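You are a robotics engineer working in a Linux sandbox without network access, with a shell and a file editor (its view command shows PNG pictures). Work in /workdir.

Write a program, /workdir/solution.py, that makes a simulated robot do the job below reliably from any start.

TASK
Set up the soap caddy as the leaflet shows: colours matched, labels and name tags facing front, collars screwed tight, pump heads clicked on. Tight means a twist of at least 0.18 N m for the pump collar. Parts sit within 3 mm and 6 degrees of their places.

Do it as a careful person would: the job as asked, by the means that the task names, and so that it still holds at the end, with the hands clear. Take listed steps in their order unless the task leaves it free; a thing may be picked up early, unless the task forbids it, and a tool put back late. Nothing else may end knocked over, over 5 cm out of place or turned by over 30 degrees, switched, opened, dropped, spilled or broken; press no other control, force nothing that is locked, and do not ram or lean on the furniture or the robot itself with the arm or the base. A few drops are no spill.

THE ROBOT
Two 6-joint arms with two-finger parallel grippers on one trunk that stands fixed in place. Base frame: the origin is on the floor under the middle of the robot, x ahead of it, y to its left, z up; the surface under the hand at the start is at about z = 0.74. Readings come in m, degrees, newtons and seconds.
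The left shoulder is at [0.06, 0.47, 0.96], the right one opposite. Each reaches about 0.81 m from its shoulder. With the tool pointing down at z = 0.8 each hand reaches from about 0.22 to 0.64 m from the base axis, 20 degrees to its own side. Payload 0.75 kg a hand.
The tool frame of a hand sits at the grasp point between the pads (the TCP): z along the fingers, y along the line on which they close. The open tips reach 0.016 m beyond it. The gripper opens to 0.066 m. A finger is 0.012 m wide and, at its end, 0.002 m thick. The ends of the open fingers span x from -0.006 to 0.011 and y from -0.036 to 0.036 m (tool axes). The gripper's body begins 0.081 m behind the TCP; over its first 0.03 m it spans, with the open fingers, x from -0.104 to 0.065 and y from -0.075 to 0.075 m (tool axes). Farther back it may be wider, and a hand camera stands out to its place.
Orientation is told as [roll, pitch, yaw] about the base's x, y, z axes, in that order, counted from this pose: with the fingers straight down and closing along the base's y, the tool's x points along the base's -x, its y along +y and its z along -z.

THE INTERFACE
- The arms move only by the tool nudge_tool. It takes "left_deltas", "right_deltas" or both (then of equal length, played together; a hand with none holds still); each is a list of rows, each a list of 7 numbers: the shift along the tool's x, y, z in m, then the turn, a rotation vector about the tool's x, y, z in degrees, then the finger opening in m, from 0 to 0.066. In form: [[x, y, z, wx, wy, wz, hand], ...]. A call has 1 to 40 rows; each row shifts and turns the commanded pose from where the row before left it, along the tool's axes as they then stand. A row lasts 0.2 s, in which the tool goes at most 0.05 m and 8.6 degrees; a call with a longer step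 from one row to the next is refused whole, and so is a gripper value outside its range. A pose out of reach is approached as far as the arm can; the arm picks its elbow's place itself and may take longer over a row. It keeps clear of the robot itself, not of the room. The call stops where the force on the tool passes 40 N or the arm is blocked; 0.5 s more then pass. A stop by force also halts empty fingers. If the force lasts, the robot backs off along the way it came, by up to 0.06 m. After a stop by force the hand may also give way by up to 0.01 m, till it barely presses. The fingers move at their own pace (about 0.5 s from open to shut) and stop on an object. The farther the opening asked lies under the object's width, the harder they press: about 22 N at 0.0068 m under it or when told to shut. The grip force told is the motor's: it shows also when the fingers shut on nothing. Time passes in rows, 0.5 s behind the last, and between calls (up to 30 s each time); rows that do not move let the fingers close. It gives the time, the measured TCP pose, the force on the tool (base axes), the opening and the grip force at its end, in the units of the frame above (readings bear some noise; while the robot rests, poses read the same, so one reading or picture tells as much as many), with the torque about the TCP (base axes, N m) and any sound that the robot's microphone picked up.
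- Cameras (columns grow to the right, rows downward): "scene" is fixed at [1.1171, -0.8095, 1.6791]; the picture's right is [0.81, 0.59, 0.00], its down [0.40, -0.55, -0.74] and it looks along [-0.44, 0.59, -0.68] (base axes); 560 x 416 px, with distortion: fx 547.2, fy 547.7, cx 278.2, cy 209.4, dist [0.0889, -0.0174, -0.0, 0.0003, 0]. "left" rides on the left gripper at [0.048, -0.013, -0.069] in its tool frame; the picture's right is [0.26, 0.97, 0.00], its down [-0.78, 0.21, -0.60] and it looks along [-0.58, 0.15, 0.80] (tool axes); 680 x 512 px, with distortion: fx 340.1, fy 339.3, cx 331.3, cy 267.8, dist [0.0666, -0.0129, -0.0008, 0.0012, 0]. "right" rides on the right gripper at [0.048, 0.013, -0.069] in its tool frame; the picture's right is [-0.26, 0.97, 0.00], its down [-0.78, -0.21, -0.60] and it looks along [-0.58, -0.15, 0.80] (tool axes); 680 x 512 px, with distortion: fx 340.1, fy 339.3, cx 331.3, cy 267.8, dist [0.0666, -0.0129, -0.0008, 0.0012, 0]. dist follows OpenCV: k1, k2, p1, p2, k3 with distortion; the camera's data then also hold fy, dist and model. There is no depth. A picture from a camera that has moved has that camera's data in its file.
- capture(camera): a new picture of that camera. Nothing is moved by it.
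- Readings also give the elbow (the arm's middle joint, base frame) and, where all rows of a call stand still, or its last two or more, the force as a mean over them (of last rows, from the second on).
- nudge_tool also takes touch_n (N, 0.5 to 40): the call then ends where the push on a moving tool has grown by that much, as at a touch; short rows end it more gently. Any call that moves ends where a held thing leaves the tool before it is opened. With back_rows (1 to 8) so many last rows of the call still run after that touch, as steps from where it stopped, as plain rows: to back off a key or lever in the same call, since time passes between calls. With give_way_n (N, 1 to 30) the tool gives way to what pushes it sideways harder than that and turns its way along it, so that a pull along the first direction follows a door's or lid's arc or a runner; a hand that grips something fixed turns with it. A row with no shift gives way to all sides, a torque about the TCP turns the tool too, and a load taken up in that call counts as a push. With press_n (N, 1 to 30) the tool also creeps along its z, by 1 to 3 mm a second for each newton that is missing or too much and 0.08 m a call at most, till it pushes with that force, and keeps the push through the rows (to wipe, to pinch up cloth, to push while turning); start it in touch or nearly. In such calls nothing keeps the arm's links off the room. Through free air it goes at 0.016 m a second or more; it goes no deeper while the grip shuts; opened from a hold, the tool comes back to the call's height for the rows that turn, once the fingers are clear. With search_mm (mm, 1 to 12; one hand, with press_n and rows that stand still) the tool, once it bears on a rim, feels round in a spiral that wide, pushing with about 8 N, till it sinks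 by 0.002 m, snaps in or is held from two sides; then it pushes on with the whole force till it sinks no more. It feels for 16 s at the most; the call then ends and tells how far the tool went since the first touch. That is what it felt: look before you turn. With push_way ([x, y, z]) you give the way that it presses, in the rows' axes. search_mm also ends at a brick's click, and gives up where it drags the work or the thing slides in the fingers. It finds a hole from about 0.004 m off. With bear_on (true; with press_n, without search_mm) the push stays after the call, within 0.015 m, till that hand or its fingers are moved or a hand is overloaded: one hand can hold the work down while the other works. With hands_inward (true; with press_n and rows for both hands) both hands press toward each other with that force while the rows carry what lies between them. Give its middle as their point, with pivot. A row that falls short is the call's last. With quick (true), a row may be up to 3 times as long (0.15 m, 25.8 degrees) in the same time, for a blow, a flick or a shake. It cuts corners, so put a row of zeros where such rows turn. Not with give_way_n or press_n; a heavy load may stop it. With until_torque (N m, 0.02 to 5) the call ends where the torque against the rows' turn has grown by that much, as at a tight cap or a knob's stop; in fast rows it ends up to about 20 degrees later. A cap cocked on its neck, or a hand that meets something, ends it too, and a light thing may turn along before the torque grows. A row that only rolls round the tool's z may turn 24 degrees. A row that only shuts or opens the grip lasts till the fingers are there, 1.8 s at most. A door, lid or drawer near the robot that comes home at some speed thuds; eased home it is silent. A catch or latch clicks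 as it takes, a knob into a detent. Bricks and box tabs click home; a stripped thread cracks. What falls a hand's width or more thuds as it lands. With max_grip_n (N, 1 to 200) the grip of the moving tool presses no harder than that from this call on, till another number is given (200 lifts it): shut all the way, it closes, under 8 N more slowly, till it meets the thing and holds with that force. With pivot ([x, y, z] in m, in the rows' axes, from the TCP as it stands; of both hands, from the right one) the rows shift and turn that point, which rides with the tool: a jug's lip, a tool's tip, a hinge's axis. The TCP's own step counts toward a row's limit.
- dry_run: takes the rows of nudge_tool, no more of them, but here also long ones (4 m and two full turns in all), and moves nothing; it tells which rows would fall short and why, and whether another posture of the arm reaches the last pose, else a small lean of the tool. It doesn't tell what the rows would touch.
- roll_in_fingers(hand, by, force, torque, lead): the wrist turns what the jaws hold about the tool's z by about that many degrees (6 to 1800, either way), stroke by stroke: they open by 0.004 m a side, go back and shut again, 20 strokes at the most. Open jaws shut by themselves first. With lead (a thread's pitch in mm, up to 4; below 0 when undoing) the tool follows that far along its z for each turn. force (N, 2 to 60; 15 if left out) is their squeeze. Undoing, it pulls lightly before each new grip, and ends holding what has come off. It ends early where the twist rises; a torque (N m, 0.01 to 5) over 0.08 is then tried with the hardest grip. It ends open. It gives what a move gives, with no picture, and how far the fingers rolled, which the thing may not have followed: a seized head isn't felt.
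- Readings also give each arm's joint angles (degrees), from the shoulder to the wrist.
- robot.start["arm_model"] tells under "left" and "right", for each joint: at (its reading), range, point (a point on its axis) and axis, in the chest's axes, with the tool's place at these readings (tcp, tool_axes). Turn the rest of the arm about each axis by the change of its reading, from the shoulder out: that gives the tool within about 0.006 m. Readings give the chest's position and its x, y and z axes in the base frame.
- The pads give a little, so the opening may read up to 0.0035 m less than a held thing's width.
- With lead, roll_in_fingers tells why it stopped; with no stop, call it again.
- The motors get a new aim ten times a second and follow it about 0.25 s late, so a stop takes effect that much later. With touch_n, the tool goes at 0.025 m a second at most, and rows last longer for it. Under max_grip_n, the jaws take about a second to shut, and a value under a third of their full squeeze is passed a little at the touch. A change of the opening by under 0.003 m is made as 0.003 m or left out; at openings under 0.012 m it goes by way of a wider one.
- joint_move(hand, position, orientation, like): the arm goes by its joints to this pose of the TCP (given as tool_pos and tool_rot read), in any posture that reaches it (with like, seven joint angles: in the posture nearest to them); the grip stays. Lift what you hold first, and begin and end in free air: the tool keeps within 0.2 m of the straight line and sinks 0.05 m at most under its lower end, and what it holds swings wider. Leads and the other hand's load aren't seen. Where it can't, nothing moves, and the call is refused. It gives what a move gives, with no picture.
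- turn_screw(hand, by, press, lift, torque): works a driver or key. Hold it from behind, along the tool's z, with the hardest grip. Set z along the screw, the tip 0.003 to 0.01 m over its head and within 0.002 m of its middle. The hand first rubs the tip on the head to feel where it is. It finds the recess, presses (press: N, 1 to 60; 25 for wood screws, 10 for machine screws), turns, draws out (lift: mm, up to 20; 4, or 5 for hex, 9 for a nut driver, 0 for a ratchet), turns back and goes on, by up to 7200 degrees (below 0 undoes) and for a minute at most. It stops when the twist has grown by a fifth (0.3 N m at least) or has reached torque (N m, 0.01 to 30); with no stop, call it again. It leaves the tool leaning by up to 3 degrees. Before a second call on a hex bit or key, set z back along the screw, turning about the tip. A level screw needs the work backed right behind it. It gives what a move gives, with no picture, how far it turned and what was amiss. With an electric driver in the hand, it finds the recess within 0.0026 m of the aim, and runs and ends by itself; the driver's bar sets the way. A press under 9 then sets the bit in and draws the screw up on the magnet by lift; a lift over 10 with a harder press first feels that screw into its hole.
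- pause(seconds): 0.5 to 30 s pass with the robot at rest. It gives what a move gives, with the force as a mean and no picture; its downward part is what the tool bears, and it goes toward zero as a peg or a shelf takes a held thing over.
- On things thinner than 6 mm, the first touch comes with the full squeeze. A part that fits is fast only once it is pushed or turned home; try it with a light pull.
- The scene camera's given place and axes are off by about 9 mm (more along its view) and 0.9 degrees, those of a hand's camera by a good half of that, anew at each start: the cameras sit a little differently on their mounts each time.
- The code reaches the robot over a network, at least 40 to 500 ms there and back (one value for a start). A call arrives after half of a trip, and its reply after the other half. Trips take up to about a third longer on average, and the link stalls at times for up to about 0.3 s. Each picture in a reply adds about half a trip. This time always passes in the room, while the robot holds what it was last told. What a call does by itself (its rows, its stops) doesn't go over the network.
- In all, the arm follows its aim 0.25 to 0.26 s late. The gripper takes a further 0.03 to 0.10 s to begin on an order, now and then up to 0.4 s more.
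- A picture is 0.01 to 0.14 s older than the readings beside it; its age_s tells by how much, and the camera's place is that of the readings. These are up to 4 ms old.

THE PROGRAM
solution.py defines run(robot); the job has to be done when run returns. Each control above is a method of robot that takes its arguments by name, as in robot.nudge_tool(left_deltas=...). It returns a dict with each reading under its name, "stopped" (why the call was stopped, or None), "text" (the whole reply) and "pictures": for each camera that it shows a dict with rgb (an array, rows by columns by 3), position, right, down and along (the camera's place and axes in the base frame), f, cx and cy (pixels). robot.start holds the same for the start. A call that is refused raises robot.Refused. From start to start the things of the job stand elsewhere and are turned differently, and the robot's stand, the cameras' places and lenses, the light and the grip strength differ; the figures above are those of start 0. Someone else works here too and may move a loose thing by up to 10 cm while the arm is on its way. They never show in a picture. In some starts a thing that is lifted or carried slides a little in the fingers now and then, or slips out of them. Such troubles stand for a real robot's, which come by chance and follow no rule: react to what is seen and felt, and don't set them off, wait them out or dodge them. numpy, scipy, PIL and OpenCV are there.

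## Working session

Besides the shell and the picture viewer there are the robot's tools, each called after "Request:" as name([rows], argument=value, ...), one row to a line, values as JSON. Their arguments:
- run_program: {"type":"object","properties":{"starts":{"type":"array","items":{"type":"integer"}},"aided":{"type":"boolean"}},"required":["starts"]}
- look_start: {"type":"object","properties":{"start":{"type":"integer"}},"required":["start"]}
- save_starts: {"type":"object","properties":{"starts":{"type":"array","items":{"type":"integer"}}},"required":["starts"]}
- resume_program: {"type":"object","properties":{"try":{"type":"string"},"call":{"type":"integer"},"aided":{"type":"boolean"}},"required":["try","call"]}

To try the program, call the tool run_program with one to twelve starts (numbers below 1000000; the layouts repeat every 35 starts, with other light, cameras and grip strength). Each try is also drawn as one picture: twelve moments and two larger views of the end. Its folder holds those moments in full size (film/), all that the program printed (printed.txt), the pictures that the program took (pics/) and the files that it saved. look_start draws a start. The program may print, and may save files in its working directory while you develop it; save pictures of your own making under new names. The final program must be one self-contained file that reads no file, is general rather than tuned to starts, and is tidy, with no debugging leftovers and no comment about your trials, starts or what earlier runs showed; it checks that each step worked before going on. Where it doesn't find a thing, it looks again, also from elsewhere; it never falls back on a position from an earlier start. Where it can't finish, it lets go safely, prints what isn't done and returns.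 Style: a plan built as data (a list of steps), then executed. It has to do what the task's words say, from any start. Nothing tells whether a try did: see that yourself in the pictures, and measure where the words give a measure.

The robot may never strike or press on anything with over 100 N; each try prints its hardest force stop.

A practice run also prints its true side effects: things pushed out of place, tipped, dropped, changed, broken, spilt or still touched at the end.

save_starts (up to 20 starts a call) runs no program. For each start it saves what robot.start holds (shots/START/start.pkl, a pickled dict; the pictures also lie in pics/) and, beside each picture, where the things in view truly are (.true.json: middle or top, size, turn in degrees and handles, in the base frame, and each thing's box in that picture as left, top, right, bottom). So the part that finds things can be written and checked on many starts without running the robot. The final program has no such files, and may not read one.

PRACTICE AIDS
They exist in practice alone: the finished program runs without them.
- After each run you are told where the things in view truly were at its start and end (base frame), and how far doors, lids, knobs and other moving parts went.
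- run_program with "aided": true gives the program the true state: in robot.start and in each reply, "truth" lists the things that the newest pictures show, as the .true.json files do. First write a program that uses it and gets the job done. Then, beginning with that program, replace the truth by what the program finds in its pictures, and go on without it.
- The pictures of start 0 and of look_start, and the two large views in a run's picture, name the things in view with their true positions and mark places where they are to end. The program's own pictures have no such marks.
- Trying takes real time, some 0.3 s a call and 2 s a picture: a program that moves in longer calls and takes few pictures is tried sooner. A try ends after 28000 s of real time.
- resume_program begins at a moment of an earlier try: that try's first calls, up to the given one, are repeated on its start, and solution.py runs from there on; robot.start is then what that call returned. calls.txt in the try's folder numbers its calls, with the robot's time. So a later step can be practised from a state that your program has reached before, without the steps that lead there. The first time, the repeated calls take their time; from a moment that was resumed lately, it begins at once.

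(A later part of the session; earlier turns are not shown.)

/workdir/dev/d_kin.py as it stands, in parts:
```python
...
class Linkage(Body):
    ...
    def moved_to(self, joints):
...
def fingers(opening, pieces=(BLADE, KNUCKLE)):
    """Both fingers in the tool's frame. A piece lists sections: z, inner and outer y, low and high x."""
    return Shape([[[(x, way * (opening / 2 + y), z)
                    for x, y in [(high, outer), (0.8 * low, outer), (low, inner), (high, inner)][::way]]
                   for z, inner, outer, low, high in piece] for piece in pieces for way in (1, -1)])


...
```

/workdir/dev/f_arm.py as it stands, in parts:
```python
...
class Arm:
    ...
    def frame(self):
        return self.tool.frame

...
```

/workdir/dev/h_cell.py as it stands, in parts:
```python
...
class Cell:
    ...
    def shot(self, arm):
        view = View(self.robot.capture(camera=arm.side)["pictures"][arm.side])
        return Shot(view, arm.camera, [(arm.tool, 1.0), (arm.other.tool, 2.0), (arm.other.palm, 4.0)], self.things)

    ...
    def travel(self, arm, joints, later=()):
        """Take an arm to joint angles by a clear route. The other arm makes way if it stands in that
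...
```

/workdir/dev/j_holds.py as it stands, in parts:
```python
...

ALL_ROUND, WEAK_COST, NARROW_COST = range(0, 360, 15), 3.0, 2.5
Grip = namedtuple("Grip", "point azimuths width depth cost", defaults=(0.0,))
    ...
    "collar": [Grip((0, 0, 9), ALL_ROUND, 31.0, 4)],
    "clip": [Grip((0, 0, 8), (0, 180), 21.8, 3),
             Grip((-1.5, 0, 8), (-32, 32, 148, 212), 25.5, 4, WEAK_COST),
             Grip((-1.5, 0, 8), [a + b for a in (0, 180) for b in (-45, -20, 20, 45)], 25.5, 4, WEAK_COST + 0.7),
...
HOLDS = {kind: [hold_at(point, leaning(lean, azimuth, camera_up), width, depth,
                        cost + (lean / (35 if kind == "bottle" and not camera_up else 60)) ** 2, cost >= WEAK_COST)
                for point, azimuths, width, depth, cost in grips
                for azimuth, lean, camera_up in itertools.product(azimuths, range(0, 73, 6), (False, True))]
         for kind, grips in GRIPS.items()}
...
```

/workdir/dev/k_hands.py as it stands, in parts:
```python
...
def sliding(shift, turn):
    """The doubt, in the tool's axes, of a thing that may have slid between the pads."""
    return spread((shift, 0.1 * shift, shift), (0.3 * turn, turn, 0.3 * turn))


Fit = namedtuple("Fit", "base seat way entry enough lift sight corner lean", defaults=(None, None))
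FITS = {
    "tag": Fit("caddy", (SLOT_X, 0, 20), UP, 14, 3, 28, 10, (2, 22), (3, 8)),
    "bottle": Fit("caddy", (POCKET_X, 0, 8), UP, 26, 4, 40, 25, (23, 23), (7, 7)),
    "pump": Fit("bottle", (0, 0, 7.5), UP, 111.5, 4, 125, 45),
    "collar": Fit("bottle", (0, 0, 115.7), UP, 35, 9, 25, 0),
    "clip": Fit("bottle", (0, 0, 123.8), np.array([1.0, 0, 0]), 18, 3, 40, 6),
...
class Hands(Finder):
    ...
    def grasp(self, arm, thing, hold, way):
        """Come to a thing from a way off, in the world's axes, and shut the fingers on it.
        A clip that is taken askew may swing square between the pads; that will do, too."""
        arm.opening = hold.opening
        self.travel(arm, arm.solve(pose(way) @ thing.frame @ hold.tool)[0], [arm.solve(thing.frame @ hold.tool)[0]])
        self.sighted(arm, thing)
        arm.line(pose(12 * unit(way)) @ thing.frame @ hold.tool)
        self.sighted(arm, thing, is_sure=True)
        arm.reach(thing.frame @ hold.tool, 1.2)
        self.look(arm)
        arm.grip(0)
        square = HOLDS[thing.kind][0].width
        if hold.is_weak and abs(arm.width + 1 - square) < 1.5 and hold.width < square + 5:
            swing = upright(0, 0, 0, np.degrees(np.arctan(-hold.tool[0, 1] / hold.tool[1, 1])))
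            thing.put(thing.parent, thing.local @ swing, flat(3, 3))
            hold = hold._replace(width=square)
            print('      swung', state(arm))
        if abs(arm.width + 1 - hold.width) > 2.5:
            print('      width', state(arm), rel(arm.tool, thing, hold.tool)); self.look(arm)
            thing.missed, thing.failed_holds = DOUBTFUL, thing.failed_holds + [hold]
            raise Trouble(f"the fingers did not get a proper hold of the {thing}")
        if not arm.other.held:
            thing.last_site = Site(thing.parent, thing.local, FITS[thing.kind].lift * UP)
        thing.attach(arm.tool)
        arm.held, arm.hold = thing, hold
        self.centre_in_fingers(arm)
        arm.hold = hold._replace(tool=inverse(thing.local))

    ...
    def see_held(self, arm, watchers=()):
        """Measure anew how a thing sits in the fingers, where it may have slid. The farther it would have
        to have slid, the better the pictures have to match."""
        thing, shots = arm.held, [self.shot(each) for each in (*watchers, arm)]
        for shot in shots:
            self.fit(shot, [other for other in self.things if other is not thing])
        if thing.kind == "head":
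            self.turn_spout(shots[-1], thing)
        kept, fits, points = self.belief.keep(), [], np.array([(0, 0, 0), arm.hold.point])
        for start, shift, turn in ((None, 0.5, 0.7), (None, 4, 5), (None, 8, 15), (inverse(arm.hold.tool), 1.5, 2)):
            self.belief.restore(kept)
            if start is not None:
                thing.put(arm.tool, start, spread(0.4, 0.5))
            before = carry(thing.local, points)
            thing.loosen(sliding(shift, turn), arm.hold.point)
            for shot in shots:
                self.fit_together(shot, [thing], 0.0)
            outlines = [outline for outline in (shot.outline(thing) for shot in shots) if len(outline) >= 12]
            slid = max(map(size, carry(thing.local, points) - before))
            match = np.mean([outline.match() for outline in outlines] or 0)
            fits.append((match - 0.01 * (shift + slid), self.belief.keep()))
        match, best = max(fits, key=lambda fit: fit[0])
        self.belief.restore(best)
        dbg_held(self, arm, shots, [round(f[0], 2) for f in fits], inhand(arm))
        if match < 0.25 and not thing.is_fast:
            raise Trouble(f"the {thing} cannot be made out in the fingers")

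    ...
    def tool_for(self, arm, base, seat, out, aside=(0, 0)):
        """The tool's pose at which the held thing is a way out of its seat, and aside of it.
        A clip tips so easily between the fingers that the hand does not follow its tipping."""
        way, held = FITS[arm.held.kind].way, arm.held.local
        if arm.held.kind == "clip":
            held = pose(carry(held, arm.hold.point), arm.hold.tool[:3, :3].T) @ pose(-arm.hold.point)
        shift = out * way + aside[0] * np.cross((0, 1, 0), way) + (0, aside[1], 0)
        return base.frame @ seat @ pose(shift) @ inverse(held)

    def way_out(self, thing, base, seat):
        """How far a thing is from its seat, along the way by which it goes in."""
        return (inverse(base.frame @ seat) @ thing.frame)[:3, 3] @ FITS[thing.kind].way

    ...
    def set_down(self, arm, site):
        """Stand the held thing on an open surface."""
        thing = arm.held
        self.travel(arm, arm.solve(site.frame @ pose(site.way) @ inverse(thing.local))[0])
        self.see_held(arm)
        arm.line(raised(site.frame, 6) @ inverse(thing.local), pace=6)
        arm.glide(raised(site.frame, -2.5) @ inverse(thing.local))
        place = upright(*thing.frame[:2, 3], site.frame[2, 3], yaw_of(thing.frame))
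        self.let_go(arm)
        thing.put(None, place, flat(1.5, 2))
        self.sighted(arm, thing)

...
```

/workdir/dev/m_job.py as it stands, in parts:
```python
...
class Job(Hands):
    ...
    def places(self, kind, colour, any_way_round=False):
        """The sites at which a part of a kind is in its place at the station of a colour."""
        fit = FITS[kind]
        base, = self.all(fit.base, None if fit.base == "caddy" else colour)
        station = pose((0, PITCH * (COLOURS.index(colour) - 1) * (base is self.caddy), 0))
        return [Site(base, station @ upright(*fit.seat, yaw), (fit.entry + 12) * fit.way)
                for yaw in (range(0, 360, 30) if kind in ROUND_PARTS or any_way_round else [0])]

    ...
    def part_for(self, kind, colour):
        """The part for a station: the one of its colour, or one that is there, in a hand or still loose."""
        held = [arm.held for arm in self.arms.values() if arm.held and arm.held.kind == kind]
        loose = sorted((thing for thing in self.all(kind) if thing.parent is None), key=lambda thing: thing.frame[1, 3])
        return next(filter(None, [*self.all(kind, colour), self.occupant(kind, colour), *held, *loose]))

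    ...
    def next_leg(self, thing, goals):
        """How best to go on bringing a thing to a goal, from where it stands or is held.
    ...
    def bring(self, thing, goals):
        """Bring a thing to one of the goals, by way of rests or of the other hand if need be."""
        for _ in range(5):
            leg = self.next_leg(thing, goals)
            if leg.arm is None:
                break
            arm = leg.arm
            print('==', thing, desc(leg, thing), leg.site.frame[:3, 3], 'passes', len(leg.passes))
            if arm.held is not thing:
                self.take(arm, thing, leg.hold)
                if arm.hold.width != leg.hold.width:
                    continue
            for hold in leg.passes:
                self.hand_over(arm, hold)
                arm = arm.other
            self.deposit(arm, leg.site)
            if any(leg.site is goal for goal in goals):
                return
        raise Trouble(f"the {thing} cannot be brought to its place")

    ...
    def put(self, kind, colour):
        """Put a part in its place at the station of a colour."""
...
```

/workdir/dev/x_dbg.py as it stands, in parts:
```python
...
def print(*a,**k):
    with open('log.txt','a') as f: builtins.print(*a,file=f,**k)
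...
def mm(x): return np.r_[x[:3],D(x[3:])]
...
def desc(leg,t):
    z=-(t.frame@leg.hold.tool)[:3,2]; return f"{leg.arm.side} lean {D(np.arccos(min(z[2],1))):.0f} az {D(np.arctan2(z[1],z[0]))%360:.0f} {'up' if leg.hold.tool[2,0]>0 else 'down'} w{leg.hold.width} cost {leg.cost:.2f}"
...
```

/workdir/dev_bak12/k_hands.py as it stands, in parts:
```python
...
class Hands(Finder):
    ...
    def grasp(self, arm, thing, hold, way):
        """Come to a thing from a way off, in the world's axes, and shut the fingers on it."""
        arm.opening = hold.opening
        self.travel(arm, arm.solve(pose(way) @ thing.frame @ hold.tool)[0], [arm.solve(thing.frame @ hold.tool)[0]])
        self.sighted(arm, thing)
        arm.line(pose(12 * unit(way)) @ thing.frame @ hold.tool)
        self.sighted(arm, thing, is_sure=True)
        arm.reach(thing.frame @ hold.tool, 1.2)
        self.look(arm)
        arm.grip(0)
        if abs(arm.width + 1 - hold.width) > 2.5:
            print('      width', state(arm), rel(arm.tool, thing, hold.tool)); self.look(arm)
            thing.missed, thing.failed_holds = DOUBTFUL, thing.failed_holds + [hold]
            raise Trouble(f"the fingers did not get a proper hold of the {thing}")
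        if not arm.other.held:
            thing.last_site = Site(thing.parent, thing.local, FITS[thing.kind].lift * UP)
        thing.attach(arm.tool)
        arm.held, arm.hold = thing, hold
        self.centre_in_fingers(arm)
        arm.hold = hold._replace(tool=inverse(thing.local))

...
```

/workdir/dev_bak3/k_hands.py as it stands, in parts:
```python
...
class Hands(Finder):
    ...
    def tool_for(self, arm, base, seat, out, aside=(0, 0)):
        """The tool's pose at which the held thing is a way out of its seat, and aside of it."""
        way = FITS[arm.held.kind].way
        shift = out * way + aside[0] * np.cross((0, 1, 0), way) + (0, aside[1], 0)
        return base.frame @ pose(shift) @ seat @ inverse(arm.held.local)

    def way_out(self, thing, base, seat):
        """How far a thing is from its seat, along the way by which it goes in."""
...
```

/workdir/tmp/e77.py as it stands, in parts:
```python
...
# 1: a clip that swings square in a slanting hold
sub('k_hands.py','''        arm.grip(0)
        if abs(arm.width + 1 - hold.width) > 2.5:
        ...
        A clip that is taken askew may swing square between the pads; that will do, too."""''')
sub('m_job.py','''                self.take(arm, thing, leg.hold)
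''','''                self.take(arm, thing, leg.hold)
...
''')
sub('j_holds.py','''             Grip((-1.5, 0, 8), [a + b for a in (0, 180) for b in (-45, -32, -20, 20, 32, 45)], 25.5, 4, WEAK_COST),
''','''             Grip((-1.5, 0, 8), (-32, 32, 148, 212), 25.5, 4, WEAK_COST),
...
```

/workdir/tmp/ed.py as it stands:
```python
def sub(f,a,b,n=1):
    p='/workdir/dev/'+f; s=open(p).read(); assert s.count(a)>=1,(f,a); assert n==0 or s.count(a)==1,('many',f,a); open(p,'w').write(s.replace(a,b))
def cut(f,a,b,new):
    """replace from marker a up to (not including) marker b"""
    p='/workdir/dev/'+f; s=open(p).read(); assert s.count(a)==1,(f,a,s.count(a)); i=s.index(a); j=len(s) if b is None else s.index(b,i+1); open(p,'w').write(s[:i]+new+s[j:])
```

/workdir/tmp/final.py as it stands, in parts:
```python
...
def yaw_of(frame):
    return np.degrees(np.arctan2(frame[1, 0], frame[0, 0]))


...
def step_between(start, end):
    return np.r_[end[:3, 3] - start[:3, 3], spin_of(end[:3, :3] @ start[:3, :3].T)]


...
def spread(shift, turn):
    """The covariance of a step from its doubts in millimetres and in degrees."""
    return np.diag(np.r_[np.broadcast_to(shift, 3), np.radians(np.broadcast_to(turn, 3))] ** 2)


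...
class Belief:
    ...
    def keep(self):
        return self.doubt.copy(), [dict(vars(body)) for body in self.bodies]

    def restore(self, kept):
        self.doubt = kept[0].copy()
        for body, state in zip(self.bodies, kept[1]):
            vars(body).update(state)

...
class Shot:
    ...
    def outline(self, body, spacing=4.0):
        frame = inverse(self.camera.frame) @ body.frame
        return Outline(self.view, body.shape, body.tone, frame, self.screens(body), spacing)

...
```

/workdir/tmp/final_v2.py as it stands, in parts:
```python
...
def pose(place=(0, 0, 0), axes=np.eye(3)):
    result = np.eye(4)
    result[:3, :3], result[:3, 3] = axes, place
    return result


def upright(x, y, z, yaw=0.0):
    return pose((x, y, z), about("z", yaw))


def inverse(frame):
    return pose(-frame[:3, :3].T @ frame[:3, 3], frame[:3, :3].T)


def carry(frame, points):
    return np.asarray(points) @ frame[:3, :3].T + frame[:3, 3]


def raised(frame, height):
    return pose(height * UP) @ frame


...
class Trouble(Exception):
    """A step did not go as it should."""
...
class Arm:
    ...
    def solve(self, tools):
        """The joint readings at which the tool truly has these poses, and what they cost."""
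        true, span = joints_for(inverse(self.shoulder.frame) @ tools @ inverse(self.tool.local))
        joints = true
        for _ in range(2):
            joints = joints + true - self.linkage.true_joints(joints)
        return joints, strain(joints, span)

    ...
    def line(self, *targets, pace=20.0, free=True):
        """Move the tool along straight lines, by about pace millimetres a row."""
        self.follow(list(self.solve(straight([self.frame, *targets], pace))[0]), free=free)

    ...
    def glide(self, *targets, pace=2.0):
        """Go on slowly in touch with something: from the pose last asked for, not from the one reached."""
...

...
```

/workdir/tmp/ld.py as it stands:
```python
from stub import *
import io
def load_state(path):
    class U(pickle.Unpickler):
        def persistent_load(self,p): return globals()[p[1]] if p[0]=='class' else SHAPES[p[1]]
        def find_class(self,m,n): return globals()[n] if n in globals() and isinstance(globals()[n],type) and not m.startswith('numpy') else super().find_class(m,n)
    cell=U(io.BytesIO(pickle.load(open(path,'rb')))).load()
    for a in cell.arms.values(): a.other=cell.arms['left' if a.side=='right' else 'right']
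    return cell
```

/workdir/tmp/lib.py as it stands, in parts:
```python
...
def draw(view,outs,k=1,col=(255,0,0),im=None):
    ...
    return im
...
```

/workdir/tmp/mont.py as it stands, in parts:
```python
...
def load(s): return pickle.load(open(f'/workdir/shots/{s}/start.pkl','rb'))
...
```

```bash
cd /workdir/tmp; cat > e79.py <<'E'
from ed import *
cut('k_hands.py','        square = HOLDS[thing.kind][0].width\n','        if abs(arm.width + 1 - hold.width) > 2.5:','')
sub('k_hands.py','''        if abs(arm.width + 1 - hold.width) > 2.5:
''','''        if abs(arm.width + 1 - hold.width) > 2.5 and not has_swung(hold, arm.width):
''')
sub('k_hands.py','''"""Come to a thing from a way off, in the world's axes, and shut the fingers on it.
        A clip that is taken askew may swing square between the pads; that will do, too."""''',
'''"""Come to a thing from a way off, in the world's axes, and shut the fingers on it."""''')
sub('m_job.py','''                if arm.hold.width != leg.hold.width:
                    continue
''','')
sub('k_hands.py','''Fit = namedtuple(''','''def has_swung(hold, width):
    """Whether a clip that was taken askew has swung square between the pads."""
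    return hold.width == CLIP_ASKEW and abs(width + 1 - CLIP_WIDTH) < 1.5


def carried_pose(arm):
    """The held thing's pose in the tool. A clip tips so easily between the fingers that its tipping is ignored."""
    if arm.held.kind != "clip":
        return arm.held.local
    return pose(carry(arm.held.local, arm.hold.point), arm.hold.tool[:3, :3].T) @ pose(-arm.hold.point)


Fit = namedtuple(''')
sub('j_holds.py','''ALL_ROUND, WEAK_COST, NARROW_COST = range(0, 360, 15), 3.0, 2.5''','''ALL_ROUND, WEAK_COST, NARROW_COST, CLIP_WIDTH, CLIP_ASKEW = range(0, 360, 15), 3.0, 2.5, 21.8, 25.5''')
sub('j_holds.py','(0, 180), 21.8, 3)','(0, 180), CLIP_WIDTH, 3)')
sub('j_holds.py','25.5, 4, WEAK_COST','CLIP_ASKEW, 4, WEAK_COST',0)
sub('k_hands.py','''        thing, shots = arm.held, [self.shot(each) for each in (*watchers, arm)]
''','''        if has_swung(arm.hold, arm.width):
            unswing = upright(0, 0, 0, np.degrees(np.arctan(arm.hold.tool[0, 1] / arm.hold.tool[1, 1])))
            arm.hold = arm.hold._replace(tool=unswing @ arm.hold.tool, width=CLIP_WIDTH)
            raise Trouble(f"the {arm.held} has swung round in the fingers")
        thing, shots = arm.held, [self.shot(each) for each in (*watchers, arm)]
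''')
cut('k_hands.py','''        """The tool's pose at which the held thing is a way out of its seat, and aside of it.''','    def way_out(','''        """The tool's pose at which the held thing is a way out of its seat, and aside of it."""
        way = FITS[arm.held.kind].way
        shift = out * way + aside[0] * np.cross((0, 1, 0), way) + (0, aside[1], 0)
        return base.frame @ seat @ pose(shift) @ inverse(carried_pose(arm))

''')
sub('k_hands.py','''        self.travel(arm, arm.solve(site.frame @ pose(site.way) @ inverse(thing.local))[0])
        self.see_held(arm)
        arm.line(raised(site.frame, 6) @ inverse(thing.local), pace=6)
        arm.glide(raised(site.frame, -2.5) @ inverse(thing.local))
''','''        self.travel(arm, arm.solve(site.frame @ pose(site.way) @ inverse(carried_pose(arm)))[0])
        self.see_held(arm)
        arm.line(raised(site.frame, 6) @ inverse(carried_pose(arm)), pace=6)
        arm.glide(raised(site.frame, -2.5) @ inverse(carried_pose(arm)))
''')
E
python3 e79.py; cd ..; python3 fin.py tmp/final_v2.py; cat tmp/lib.py; sed -n 20,110p dev/h_cell.py; sed -n 730,745p runs/077_start382/calls.txt; ls runs/077_start382/pics | tail -40 | head -24
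```

```text
never read: []
undefined: set()
2531 lines; long: []
import sys,pickle,json,time,glob
sys.path.insert(0,'/workdir/tmp')
from mont import mont,load
for f in sorted(glob.glob('/workdir/dev/[a-w]_*.py')): exec(compile(open(f).read(),f,'exec'))
np.set_printoptions(precision=3,suppress=True,linewidth=200)
D=np.degrees
def draw(view,outs,k=1,col=(255,0,0),im=None):
    if im is None: im=cv2.resize(view.rgb,None,fx=k,fy=k,interpolation=cv2.INTER_CUBIC)
    for o in outs:
        for p in o.pixels: cv2.circle(im,tuple(((p+.5)*k*8-4).astype(int)),7,col,-1,cv2.LINE_AA,3)
    return im
def mm(x): return np.r_[x[:3],D(x[3:])]
    def distance_to(self, other):
        """How far off another thing or a site is, as seen from above."""
        return size((other.frame - self.frame)[:2, 3])


def flat(shift, turn):
    """The doubt of something that stands on a level surface."""
    return spread((shift, shift, 0.05), (0.05, 0.05, turn))


def ground(x, y):
    """The height of the surface at a spot."""
    return TRAY_FLOOR * (np.abs(TRAYS - (x, y)) < TRAY_HALF).all(1).any()


def spots(xs, ys):
    return [upright(x, y, ground(x, y)) for x in xs for y in ys]


class Cell:
    """The robot, the kit, and looking at the kit."""

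    def __init__(self, robot, kit):
        """kit: the pose of the world's frame in the robot's base frame, roughly."""
        self.robot, self.belief, self.last_shot = robot, Belief(), None
        self.stand = Body(self.belief, None, inverse(kit), spread(0, 0))
        self.stand.loosen(spread((14, 14, 3), (0.2, 0.2, 0.9)), kit[:3, 3])
        self.arms = {side: Arm(robot, self.belief, self.stand, side) for side in SIGN}
        for side, arm in self.arms.items():
            arm.other = self.arms["left" if side == "right" else "right"]
        self.things = [Thing(self.belief, kind, frame, spread(*doubt)) for kind, frame, doubt in FIXTURES]
        for kind, colour in LOOSE_PARTS:
            self.things.append(Thing(self.belief, kind, np.eye(4), spread(0, 0), colour))
            self.things[-1].lost = True
        self.caddy, = self.all("caddy")

    def all(self, kind, colour=None):
        return [thing for thing in self.things if thing.kind == kind and colour in (None, thing.colour)]

    def holder_of(self, thing):
        return next((arm for arm in self.arms.values() if arm.held is thing), None)

    def shot(self, arm):
        view = View(self.robot.capture(camera=arm.side)["pictures"][arm.side])
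        return Shot(view, arm.camera, [(arm.tool, 1.0), (arm.other.tool, 2.0), (arm.other.palm, 4.0)], self.things)

    def fit(self, shot, things):
        """Fit things to a picture, first those whose places are well known, then the others one by one.
        Returns how well each that should show there matches; a bottle is also borne out by what sits on it."""
        doubts = {thing: thing.doubt_against(thing.parent) for thing in things if thing.kind != "holder"
                  and not thing.lost and shot.may_show(thing) and len(shot.outline(thing)) >= 12}
        known = [thing for thing in doubts if doubts[thing] < 1.3]
        is_unsure, kept = known and known[0].doubt_against(shot.camera) > 6, self.belief.keep()
        matches = self.fit_together(shot, known, 0.6 if is_unsure else 0.45)
        if is_unsure and max((matches[thing] for thing in known if thing.kind == "tray"), default=1) < 0.65:
            self.belief.restore(kept)
            return {}
        for thing in sorted(doubts, key=doubts.get):
            is_near = thing.doubt_against(thing.parent) < 3
            if thing not in matches and (is_near or shot.share_shown(thing) > 0.55):
                matches.update(self.fit_together(shot, [thing], 0.45 if is_near else 0.65))
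        for thing in matches:
            if thing.kind == "head" and self.turn_spout(shot, thing):
                matches.update(self.fit_together(shot, [thing], 0.0))
        for thing, match in list(matches.items()):
            if thing.parent in matches and thing.parent is not self.caddy:
                matches[thing.parent] = max(matches[thing.parent], match)
        self.count_misses(shot, matches)
        return matches

    def count_misses(self, shot, matches):
        """Note the things that are not where a picture should show them; the caddy may go with all that is on it."""
        for thing, match in matches.items():
            if match > 0.5:
                thing.missed = 0
            elif match < 0.3 and (thing.kind, thing.colour) in LOOSE_PARTS and shot.share_shown(thing) > 0.6:
                thing.missed += 1
        riders = [match for thing, match in matches.items() if thing.rides_on(self.caddy)]
        if matches.get(self.caddy, 1) < 0.3 and len(riders) > 2 and np.median(riders) < 0.5:
            self.caddy.missed = DOUBTFUL

    def fit_together(self, shot, things, least):
        kept, matches = self.belief.keep(), {}
        while things:
            matches.update(settle(self.belief, shot, things))
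            worst = min(matches[thing] for thing in things)
            if worst > least:
                break
            self.belief.restore(kept)
            things = [thing for thing in things if matches[thing] > min(least, worst + 0.15)]
        return matches
730 1507.7 s capture
731 1509.2 s nudge_tool
732 1510.8 s nudge_tool
733 1512.4 s nudge_tool
734 1512.4 s capture
735 1519.0 s nudge_tool
736 1519.0 s capture
737 1522.0 s nudge_tool
738 1522.7 s joint_move
739 1524.3 s nudge_tool
740 1525.1 s joint_move
741 1527.5 s nudge_tool
742 1527.5 s capture
743 1528.7 s joint_move
744 1529.5 s joint_move
745 1531.4 s nudge_tool
709_left.json
709_left.png
711_left.json
711_left.png
719_left.json
719_left.png
727_left.json
727_left.png
736_left.json
736_left.png
744_left.json
744_left.png
759_left.json
759_left.png
772_left.json
772_left.png
776_right.json
776_right.png
778_right.json
778_right.png
780_right.json
780_right.png
784_right.json
784_right.png
```

```bash
cd /workdir; python3 - <<'E'
import cv2,numpy as np
ims=[cv2.imread(f'runs/077_start382/o{n}.jpg')[150:450,150:550] for n in (231,232,233,234,238,239)]
cv2.imwrite('tmp/a.png',np.vstack([np.hstack(ims[:3]),np.hstack(ims[3:])]))
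E
```

```text
(no output)
```

View /workdir/tmp/a.png

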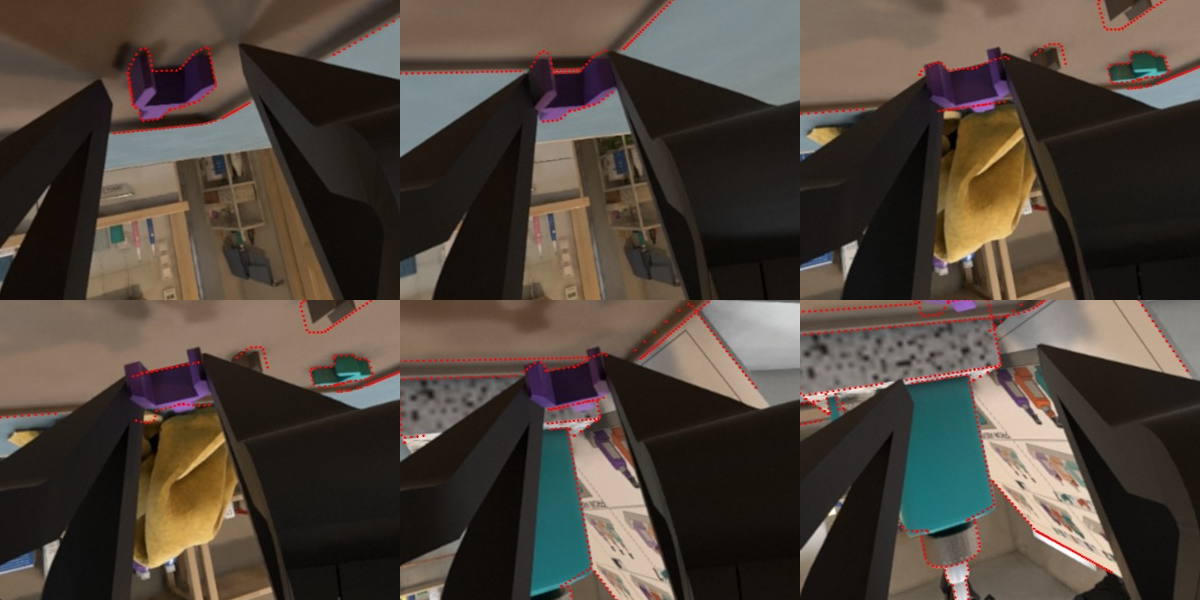

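```bash
cd /workdir; ls runs/077_start382/pics/*right.png | tail -14; cat tmp/mont.py | head -20; cat > tmp/t21.py <<'E'
from ld import *
import glob
def dbg_held(cell,arm,shots,*a): print('held',a)
def inhand(a): return mm(step_between(inverse(a.hold.tool),a.held.local))
cell=load_state('/workdir/runs/077_start382/s21.pkl'); t=cell.part_for('clip','purple'); a=cell.arms['right']
leg=cell.next_leg(t,cell.places('clip','purple')); print(desc(leg,t),leg.hold.width,leg.site.frame[:3,3])
a.joints=a.solve(leg.site.frame@pose(leg.site.way)@leg.hold.tool)[0]; a.linkage.moved_to(a.joints)
a.held,a.hold,a.width=t,leg.hold,21.1; a.tool.shape=fingers(21.1)
t.put(a.tool,inverse(leg.hold.tool),spread(1,1))
try: cell.see_held(a)
except Trouble as e: print('TROUBLE',e, a.hold.width, a.hold.tool[:3,1])
t.put(a.tool, inverse(a.hold.tool), sliding(3, 3) + spread(0.3, 1))
t0=time.time(); leg=cell.next_leg(t,cell.places('clip','purple')); print(desc(leg,t),leg.site.frame[:3,3],yaw_of(leg.site.frame),time.time()-t0)
fs=sorted(glob.glob('/workdir/runs/077_start382/pics/7[7-9]*_right.png')); ims=[]
for f in fs[3:7]:
    class R:
        def capture(s,camera): return {'pictures':{camera:load(f)}}
    cell.robot=R(); kept=cell.belief.keep(); things=cell.things; cell.things=[t]
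    cell.see_held(a); sh=cell.shot(a); ims.append(draw(sh.view,[sh.outline(t)])[150:350,200:500]); cell.belief.restore(kept); cell.things=things
cv2.imwrite('a.png',cv2.resize(np.hstack(ims)[...,::-1],None,fx=1.3,fy=1.3))
E
cd tmp; python3 t21.py
```

```text
runs/077_start382/pics/610_right.png
runs/077_start382/pics/614_right.png
runs/077_start382/pics/618_right.png
runs/077_start382/pics/776_right.png
runs/077_start382/pics/778_right.png
runs/077_start382/pics/780_right.png
runs/077_start382/pics/784_right.png
runs/077_start382/pics/786_right.png
runs/077_start382/pics/792_right.png
runs/077_start382/pics/796_right.png
runs/077_start382/pics/802_right.png
runs/077_start382/pics/806_right.png
runs/077_start382/pics/811_right.png
runs/077_start382/pics/818_right.png
import pickle,sys,cv2,numpy as np
def load(s): return pickle.load(open(f'/workdir/shots/{s}/start.pkl','rb'))
def mont(ims,cols,path):
    h=max(i.shape[0] for i in ims); w=max(i.shape[1] for i in ims)
    rows=(len(ims)+cols-1)//cols
    M=np.zeros((rows*h,cols*w,3),np.uint8)
    for k,i in enumerate(ims):
        M[(k//cols)*h:(k//cols)*h+i.shape[0],(k%cols)*w:(k%cols)*w+i.shape[1]]=i
    cv2.imwrite(path,M[...,::-1])
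if __name__=='__main__':
    for a in (0,9,18,26):
        ims=[]
        for s in range(a,a+9):
            im=load(s)['pictures']['scene']['rgb'].copy(); cv2.putText(im,str(s),(5,25),0,0.9,(255,255,0),2); ims.append(im)
        mont(ims,3,f'tmp/m{a}.png')
r42d:12.7 25.5 [ -10. -315.    4.]
TROUBLE the purple clip has swung round in the fingers 21.8 [-0.  1.  0.]
r42d:8.8 [ -10. -315.    4.] -59.99999999999999 0.8468582630157471Traceback (most recent call last):
  File "/workdir/tmp/t21.py", line 19, in <module>
    cell.see_held(a); sh=cell.shot(a); ims.append(draw(sh.view,[sh.outline(t)])[150:350,200:500]); cell.belief.restore(kept); cell.things=things
    ~~~~~~~~~~~~~^^^
  File "/workdir/dev/k_hands.py", line 108, in see_held
    thing, shots = arm.held, [self.shot(each) for each in (*watchers, arm)]
                              ~~~~~~~~~^^^^^^
  File "/workdir/dev/h_cell.py", line 63, in shot
    view = View(self.robot.capture(camera=arm.side)["pictures"][arm.side])
                ~~~~~~~~~~~~~~~~~~^^^^^^^^^^^^^^^^^
  File "/workdir/tmp/t21.py", line 17, in capture
    def capture(s,camera): return {'pictures':{camera:load(f)}}
                                                      ~~~~^^^
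  File "/workdir/tmp/mont.py", line 2, in load
    def load(s): return pickle.load(open(f'/workdir/shots/{s}/start.pkl','rb'))
                                    ~~~~^^^^^^^^^^^^^^^^^^^^^^^^^^^^^^^^^^^^^^
FileNotFoundError: [Errno 2] No such file or directory: '/workdir/shots//workdir/runs/077_start382/pics/784_right.png/start.pkl'
```

```bash
cd /workdir/tmp; sed -n 1,30p ../dev/b_pic.py | grep -n "picture\[" ; cat ../runs/077_start382/pics/784_right.json | head -c 600; echo; sed -i "s|return {'pictures':{camera:load(f)}}|return {'pictures':{camera:dict(json.load(open(f[:-3]+'json')),rgb=cv2.imread(f)[...,::-1].copy())}}|" t21.py; python3 t21.py
```

```text
12:        self.rgb = np.ascontiguousarray(picture["rgb"])
14:        self.focal = np.array([picture["f"], picture.get("fy", picture["f"])])
15:        self.centre = np.array([picture["cx"], picture["cy"]])
17:        u, _, v = np.linalg.svd(np.array([picture["right"], picture["down"], picture["along"]]).T)
18:        self.stated = pose(1000 * np.array(picture["position"]), u @ v)
{"position": [0.5654, -0.1114, 0.8153], "right": [-0.4115, 0.9051, 0.1066], "down": [0.2477, -0.0015, 0.9689], "along": [0.8771, 0.4251, -0.2236], "f": 340.1, "cx": 331.3, "cy": 267.8, "fy": 339.3, "dist": [0.0666, -0.0129, -0.0008, 0.0012, 0], "model": "radial", "age_s": 0.044}
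r42d:12.7 25.5 [ -10. -315.    4.]
TROUBLE the purple clip has swung round in the fingers 21.8 [-0.  1.  0.]
r42d:8.8 [ -10. -315.    4.] -59.99999999999999 0.9091634750366211Traceback (most recent call last):
  File "/workdir/tmp/t21.py", line 19, in <module>
    cell.see_held(a); sh=cell.shot(a); ims.append(draw(sh.view,[sh.outline(t)])[150:350,200:500]); cell.belief.restore(kept); cell.things=things
    ~~~~~~~~~~~~~^^^
  File "/workdir/dev/k_hands.py", line 128, in see_held
    dbg_held(self, arm, shots, [round(f[0], 2) for f in fits], inhand(arm))
    ^^^^^^^^
NameError: name 'dbg_held' is not defined
```

View /workdir/tmp/a.png

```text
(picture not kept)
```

```bash
cd /workdir/tmp; sed -i "s|^cell=load_state|import lib; lib.dbg_held=dbg_held; lib.inhand=inhand\ncell=load_state|" t21.py; python3 t21.py
```

```text
r42d:12.7 25.5 [ -10. -315.    4.]
TROUBLE the purple clip has swung round in the fingers 21.8 [-0.  1.  0.]
r42d:8.8 [ -10. -315.    4.] -59.99999999999999 0.8974192142486572
held ([np.float64(0.2), np.float64(0.27), np.float64(0.56), np.float64(0.18)], array([-4.799, -1.162,  0.392,  5.762, 15.226, -6.754]))
held ([np.float64(0.7), np.float64(0.67), np.float64(0.68), np.float64(0.71)], array([-0.132,  0.208, -0.104,  0.101,  1.039,  0.206]))
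held ([np.float64(0.7), np.float64(0.68), np.float64(0.78), np.float64(0.7)], array([-0.046,  0.742, -1.873,  0.796,  8.588,  1.419]))
held ([np.float64(0.7), np.float64(0.7), np.float64(0.76), np.float64(0.69)], array([ 0.035,  0.493, -1.994,  2.726,  8.27 ,  2.756]))
```

View /workdir/tmp/a.png

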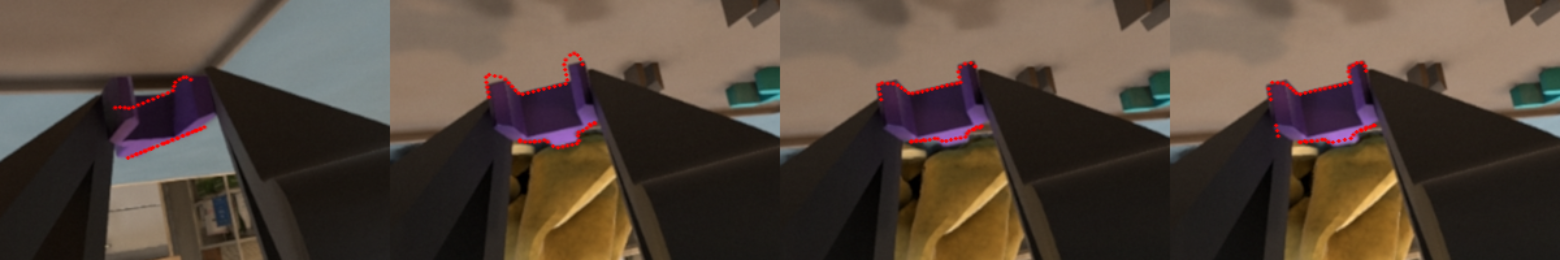

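```bash
cd /workdir; cp -r dev dev_bak13; python3 fin.py; cp solution.py tmp/final_v2.py; grep -n "print(" solution.py
```

```text
never read: []
undefined: set()
2531 lines; long: []
2485:                print(f"Could not {step.text}: {trouble}.")
2487:                    print("Not done:", "; ".join(later.text for later in plan[number:]))
2528:        print("Nothing is done: the trays with the parts were not found.")
```

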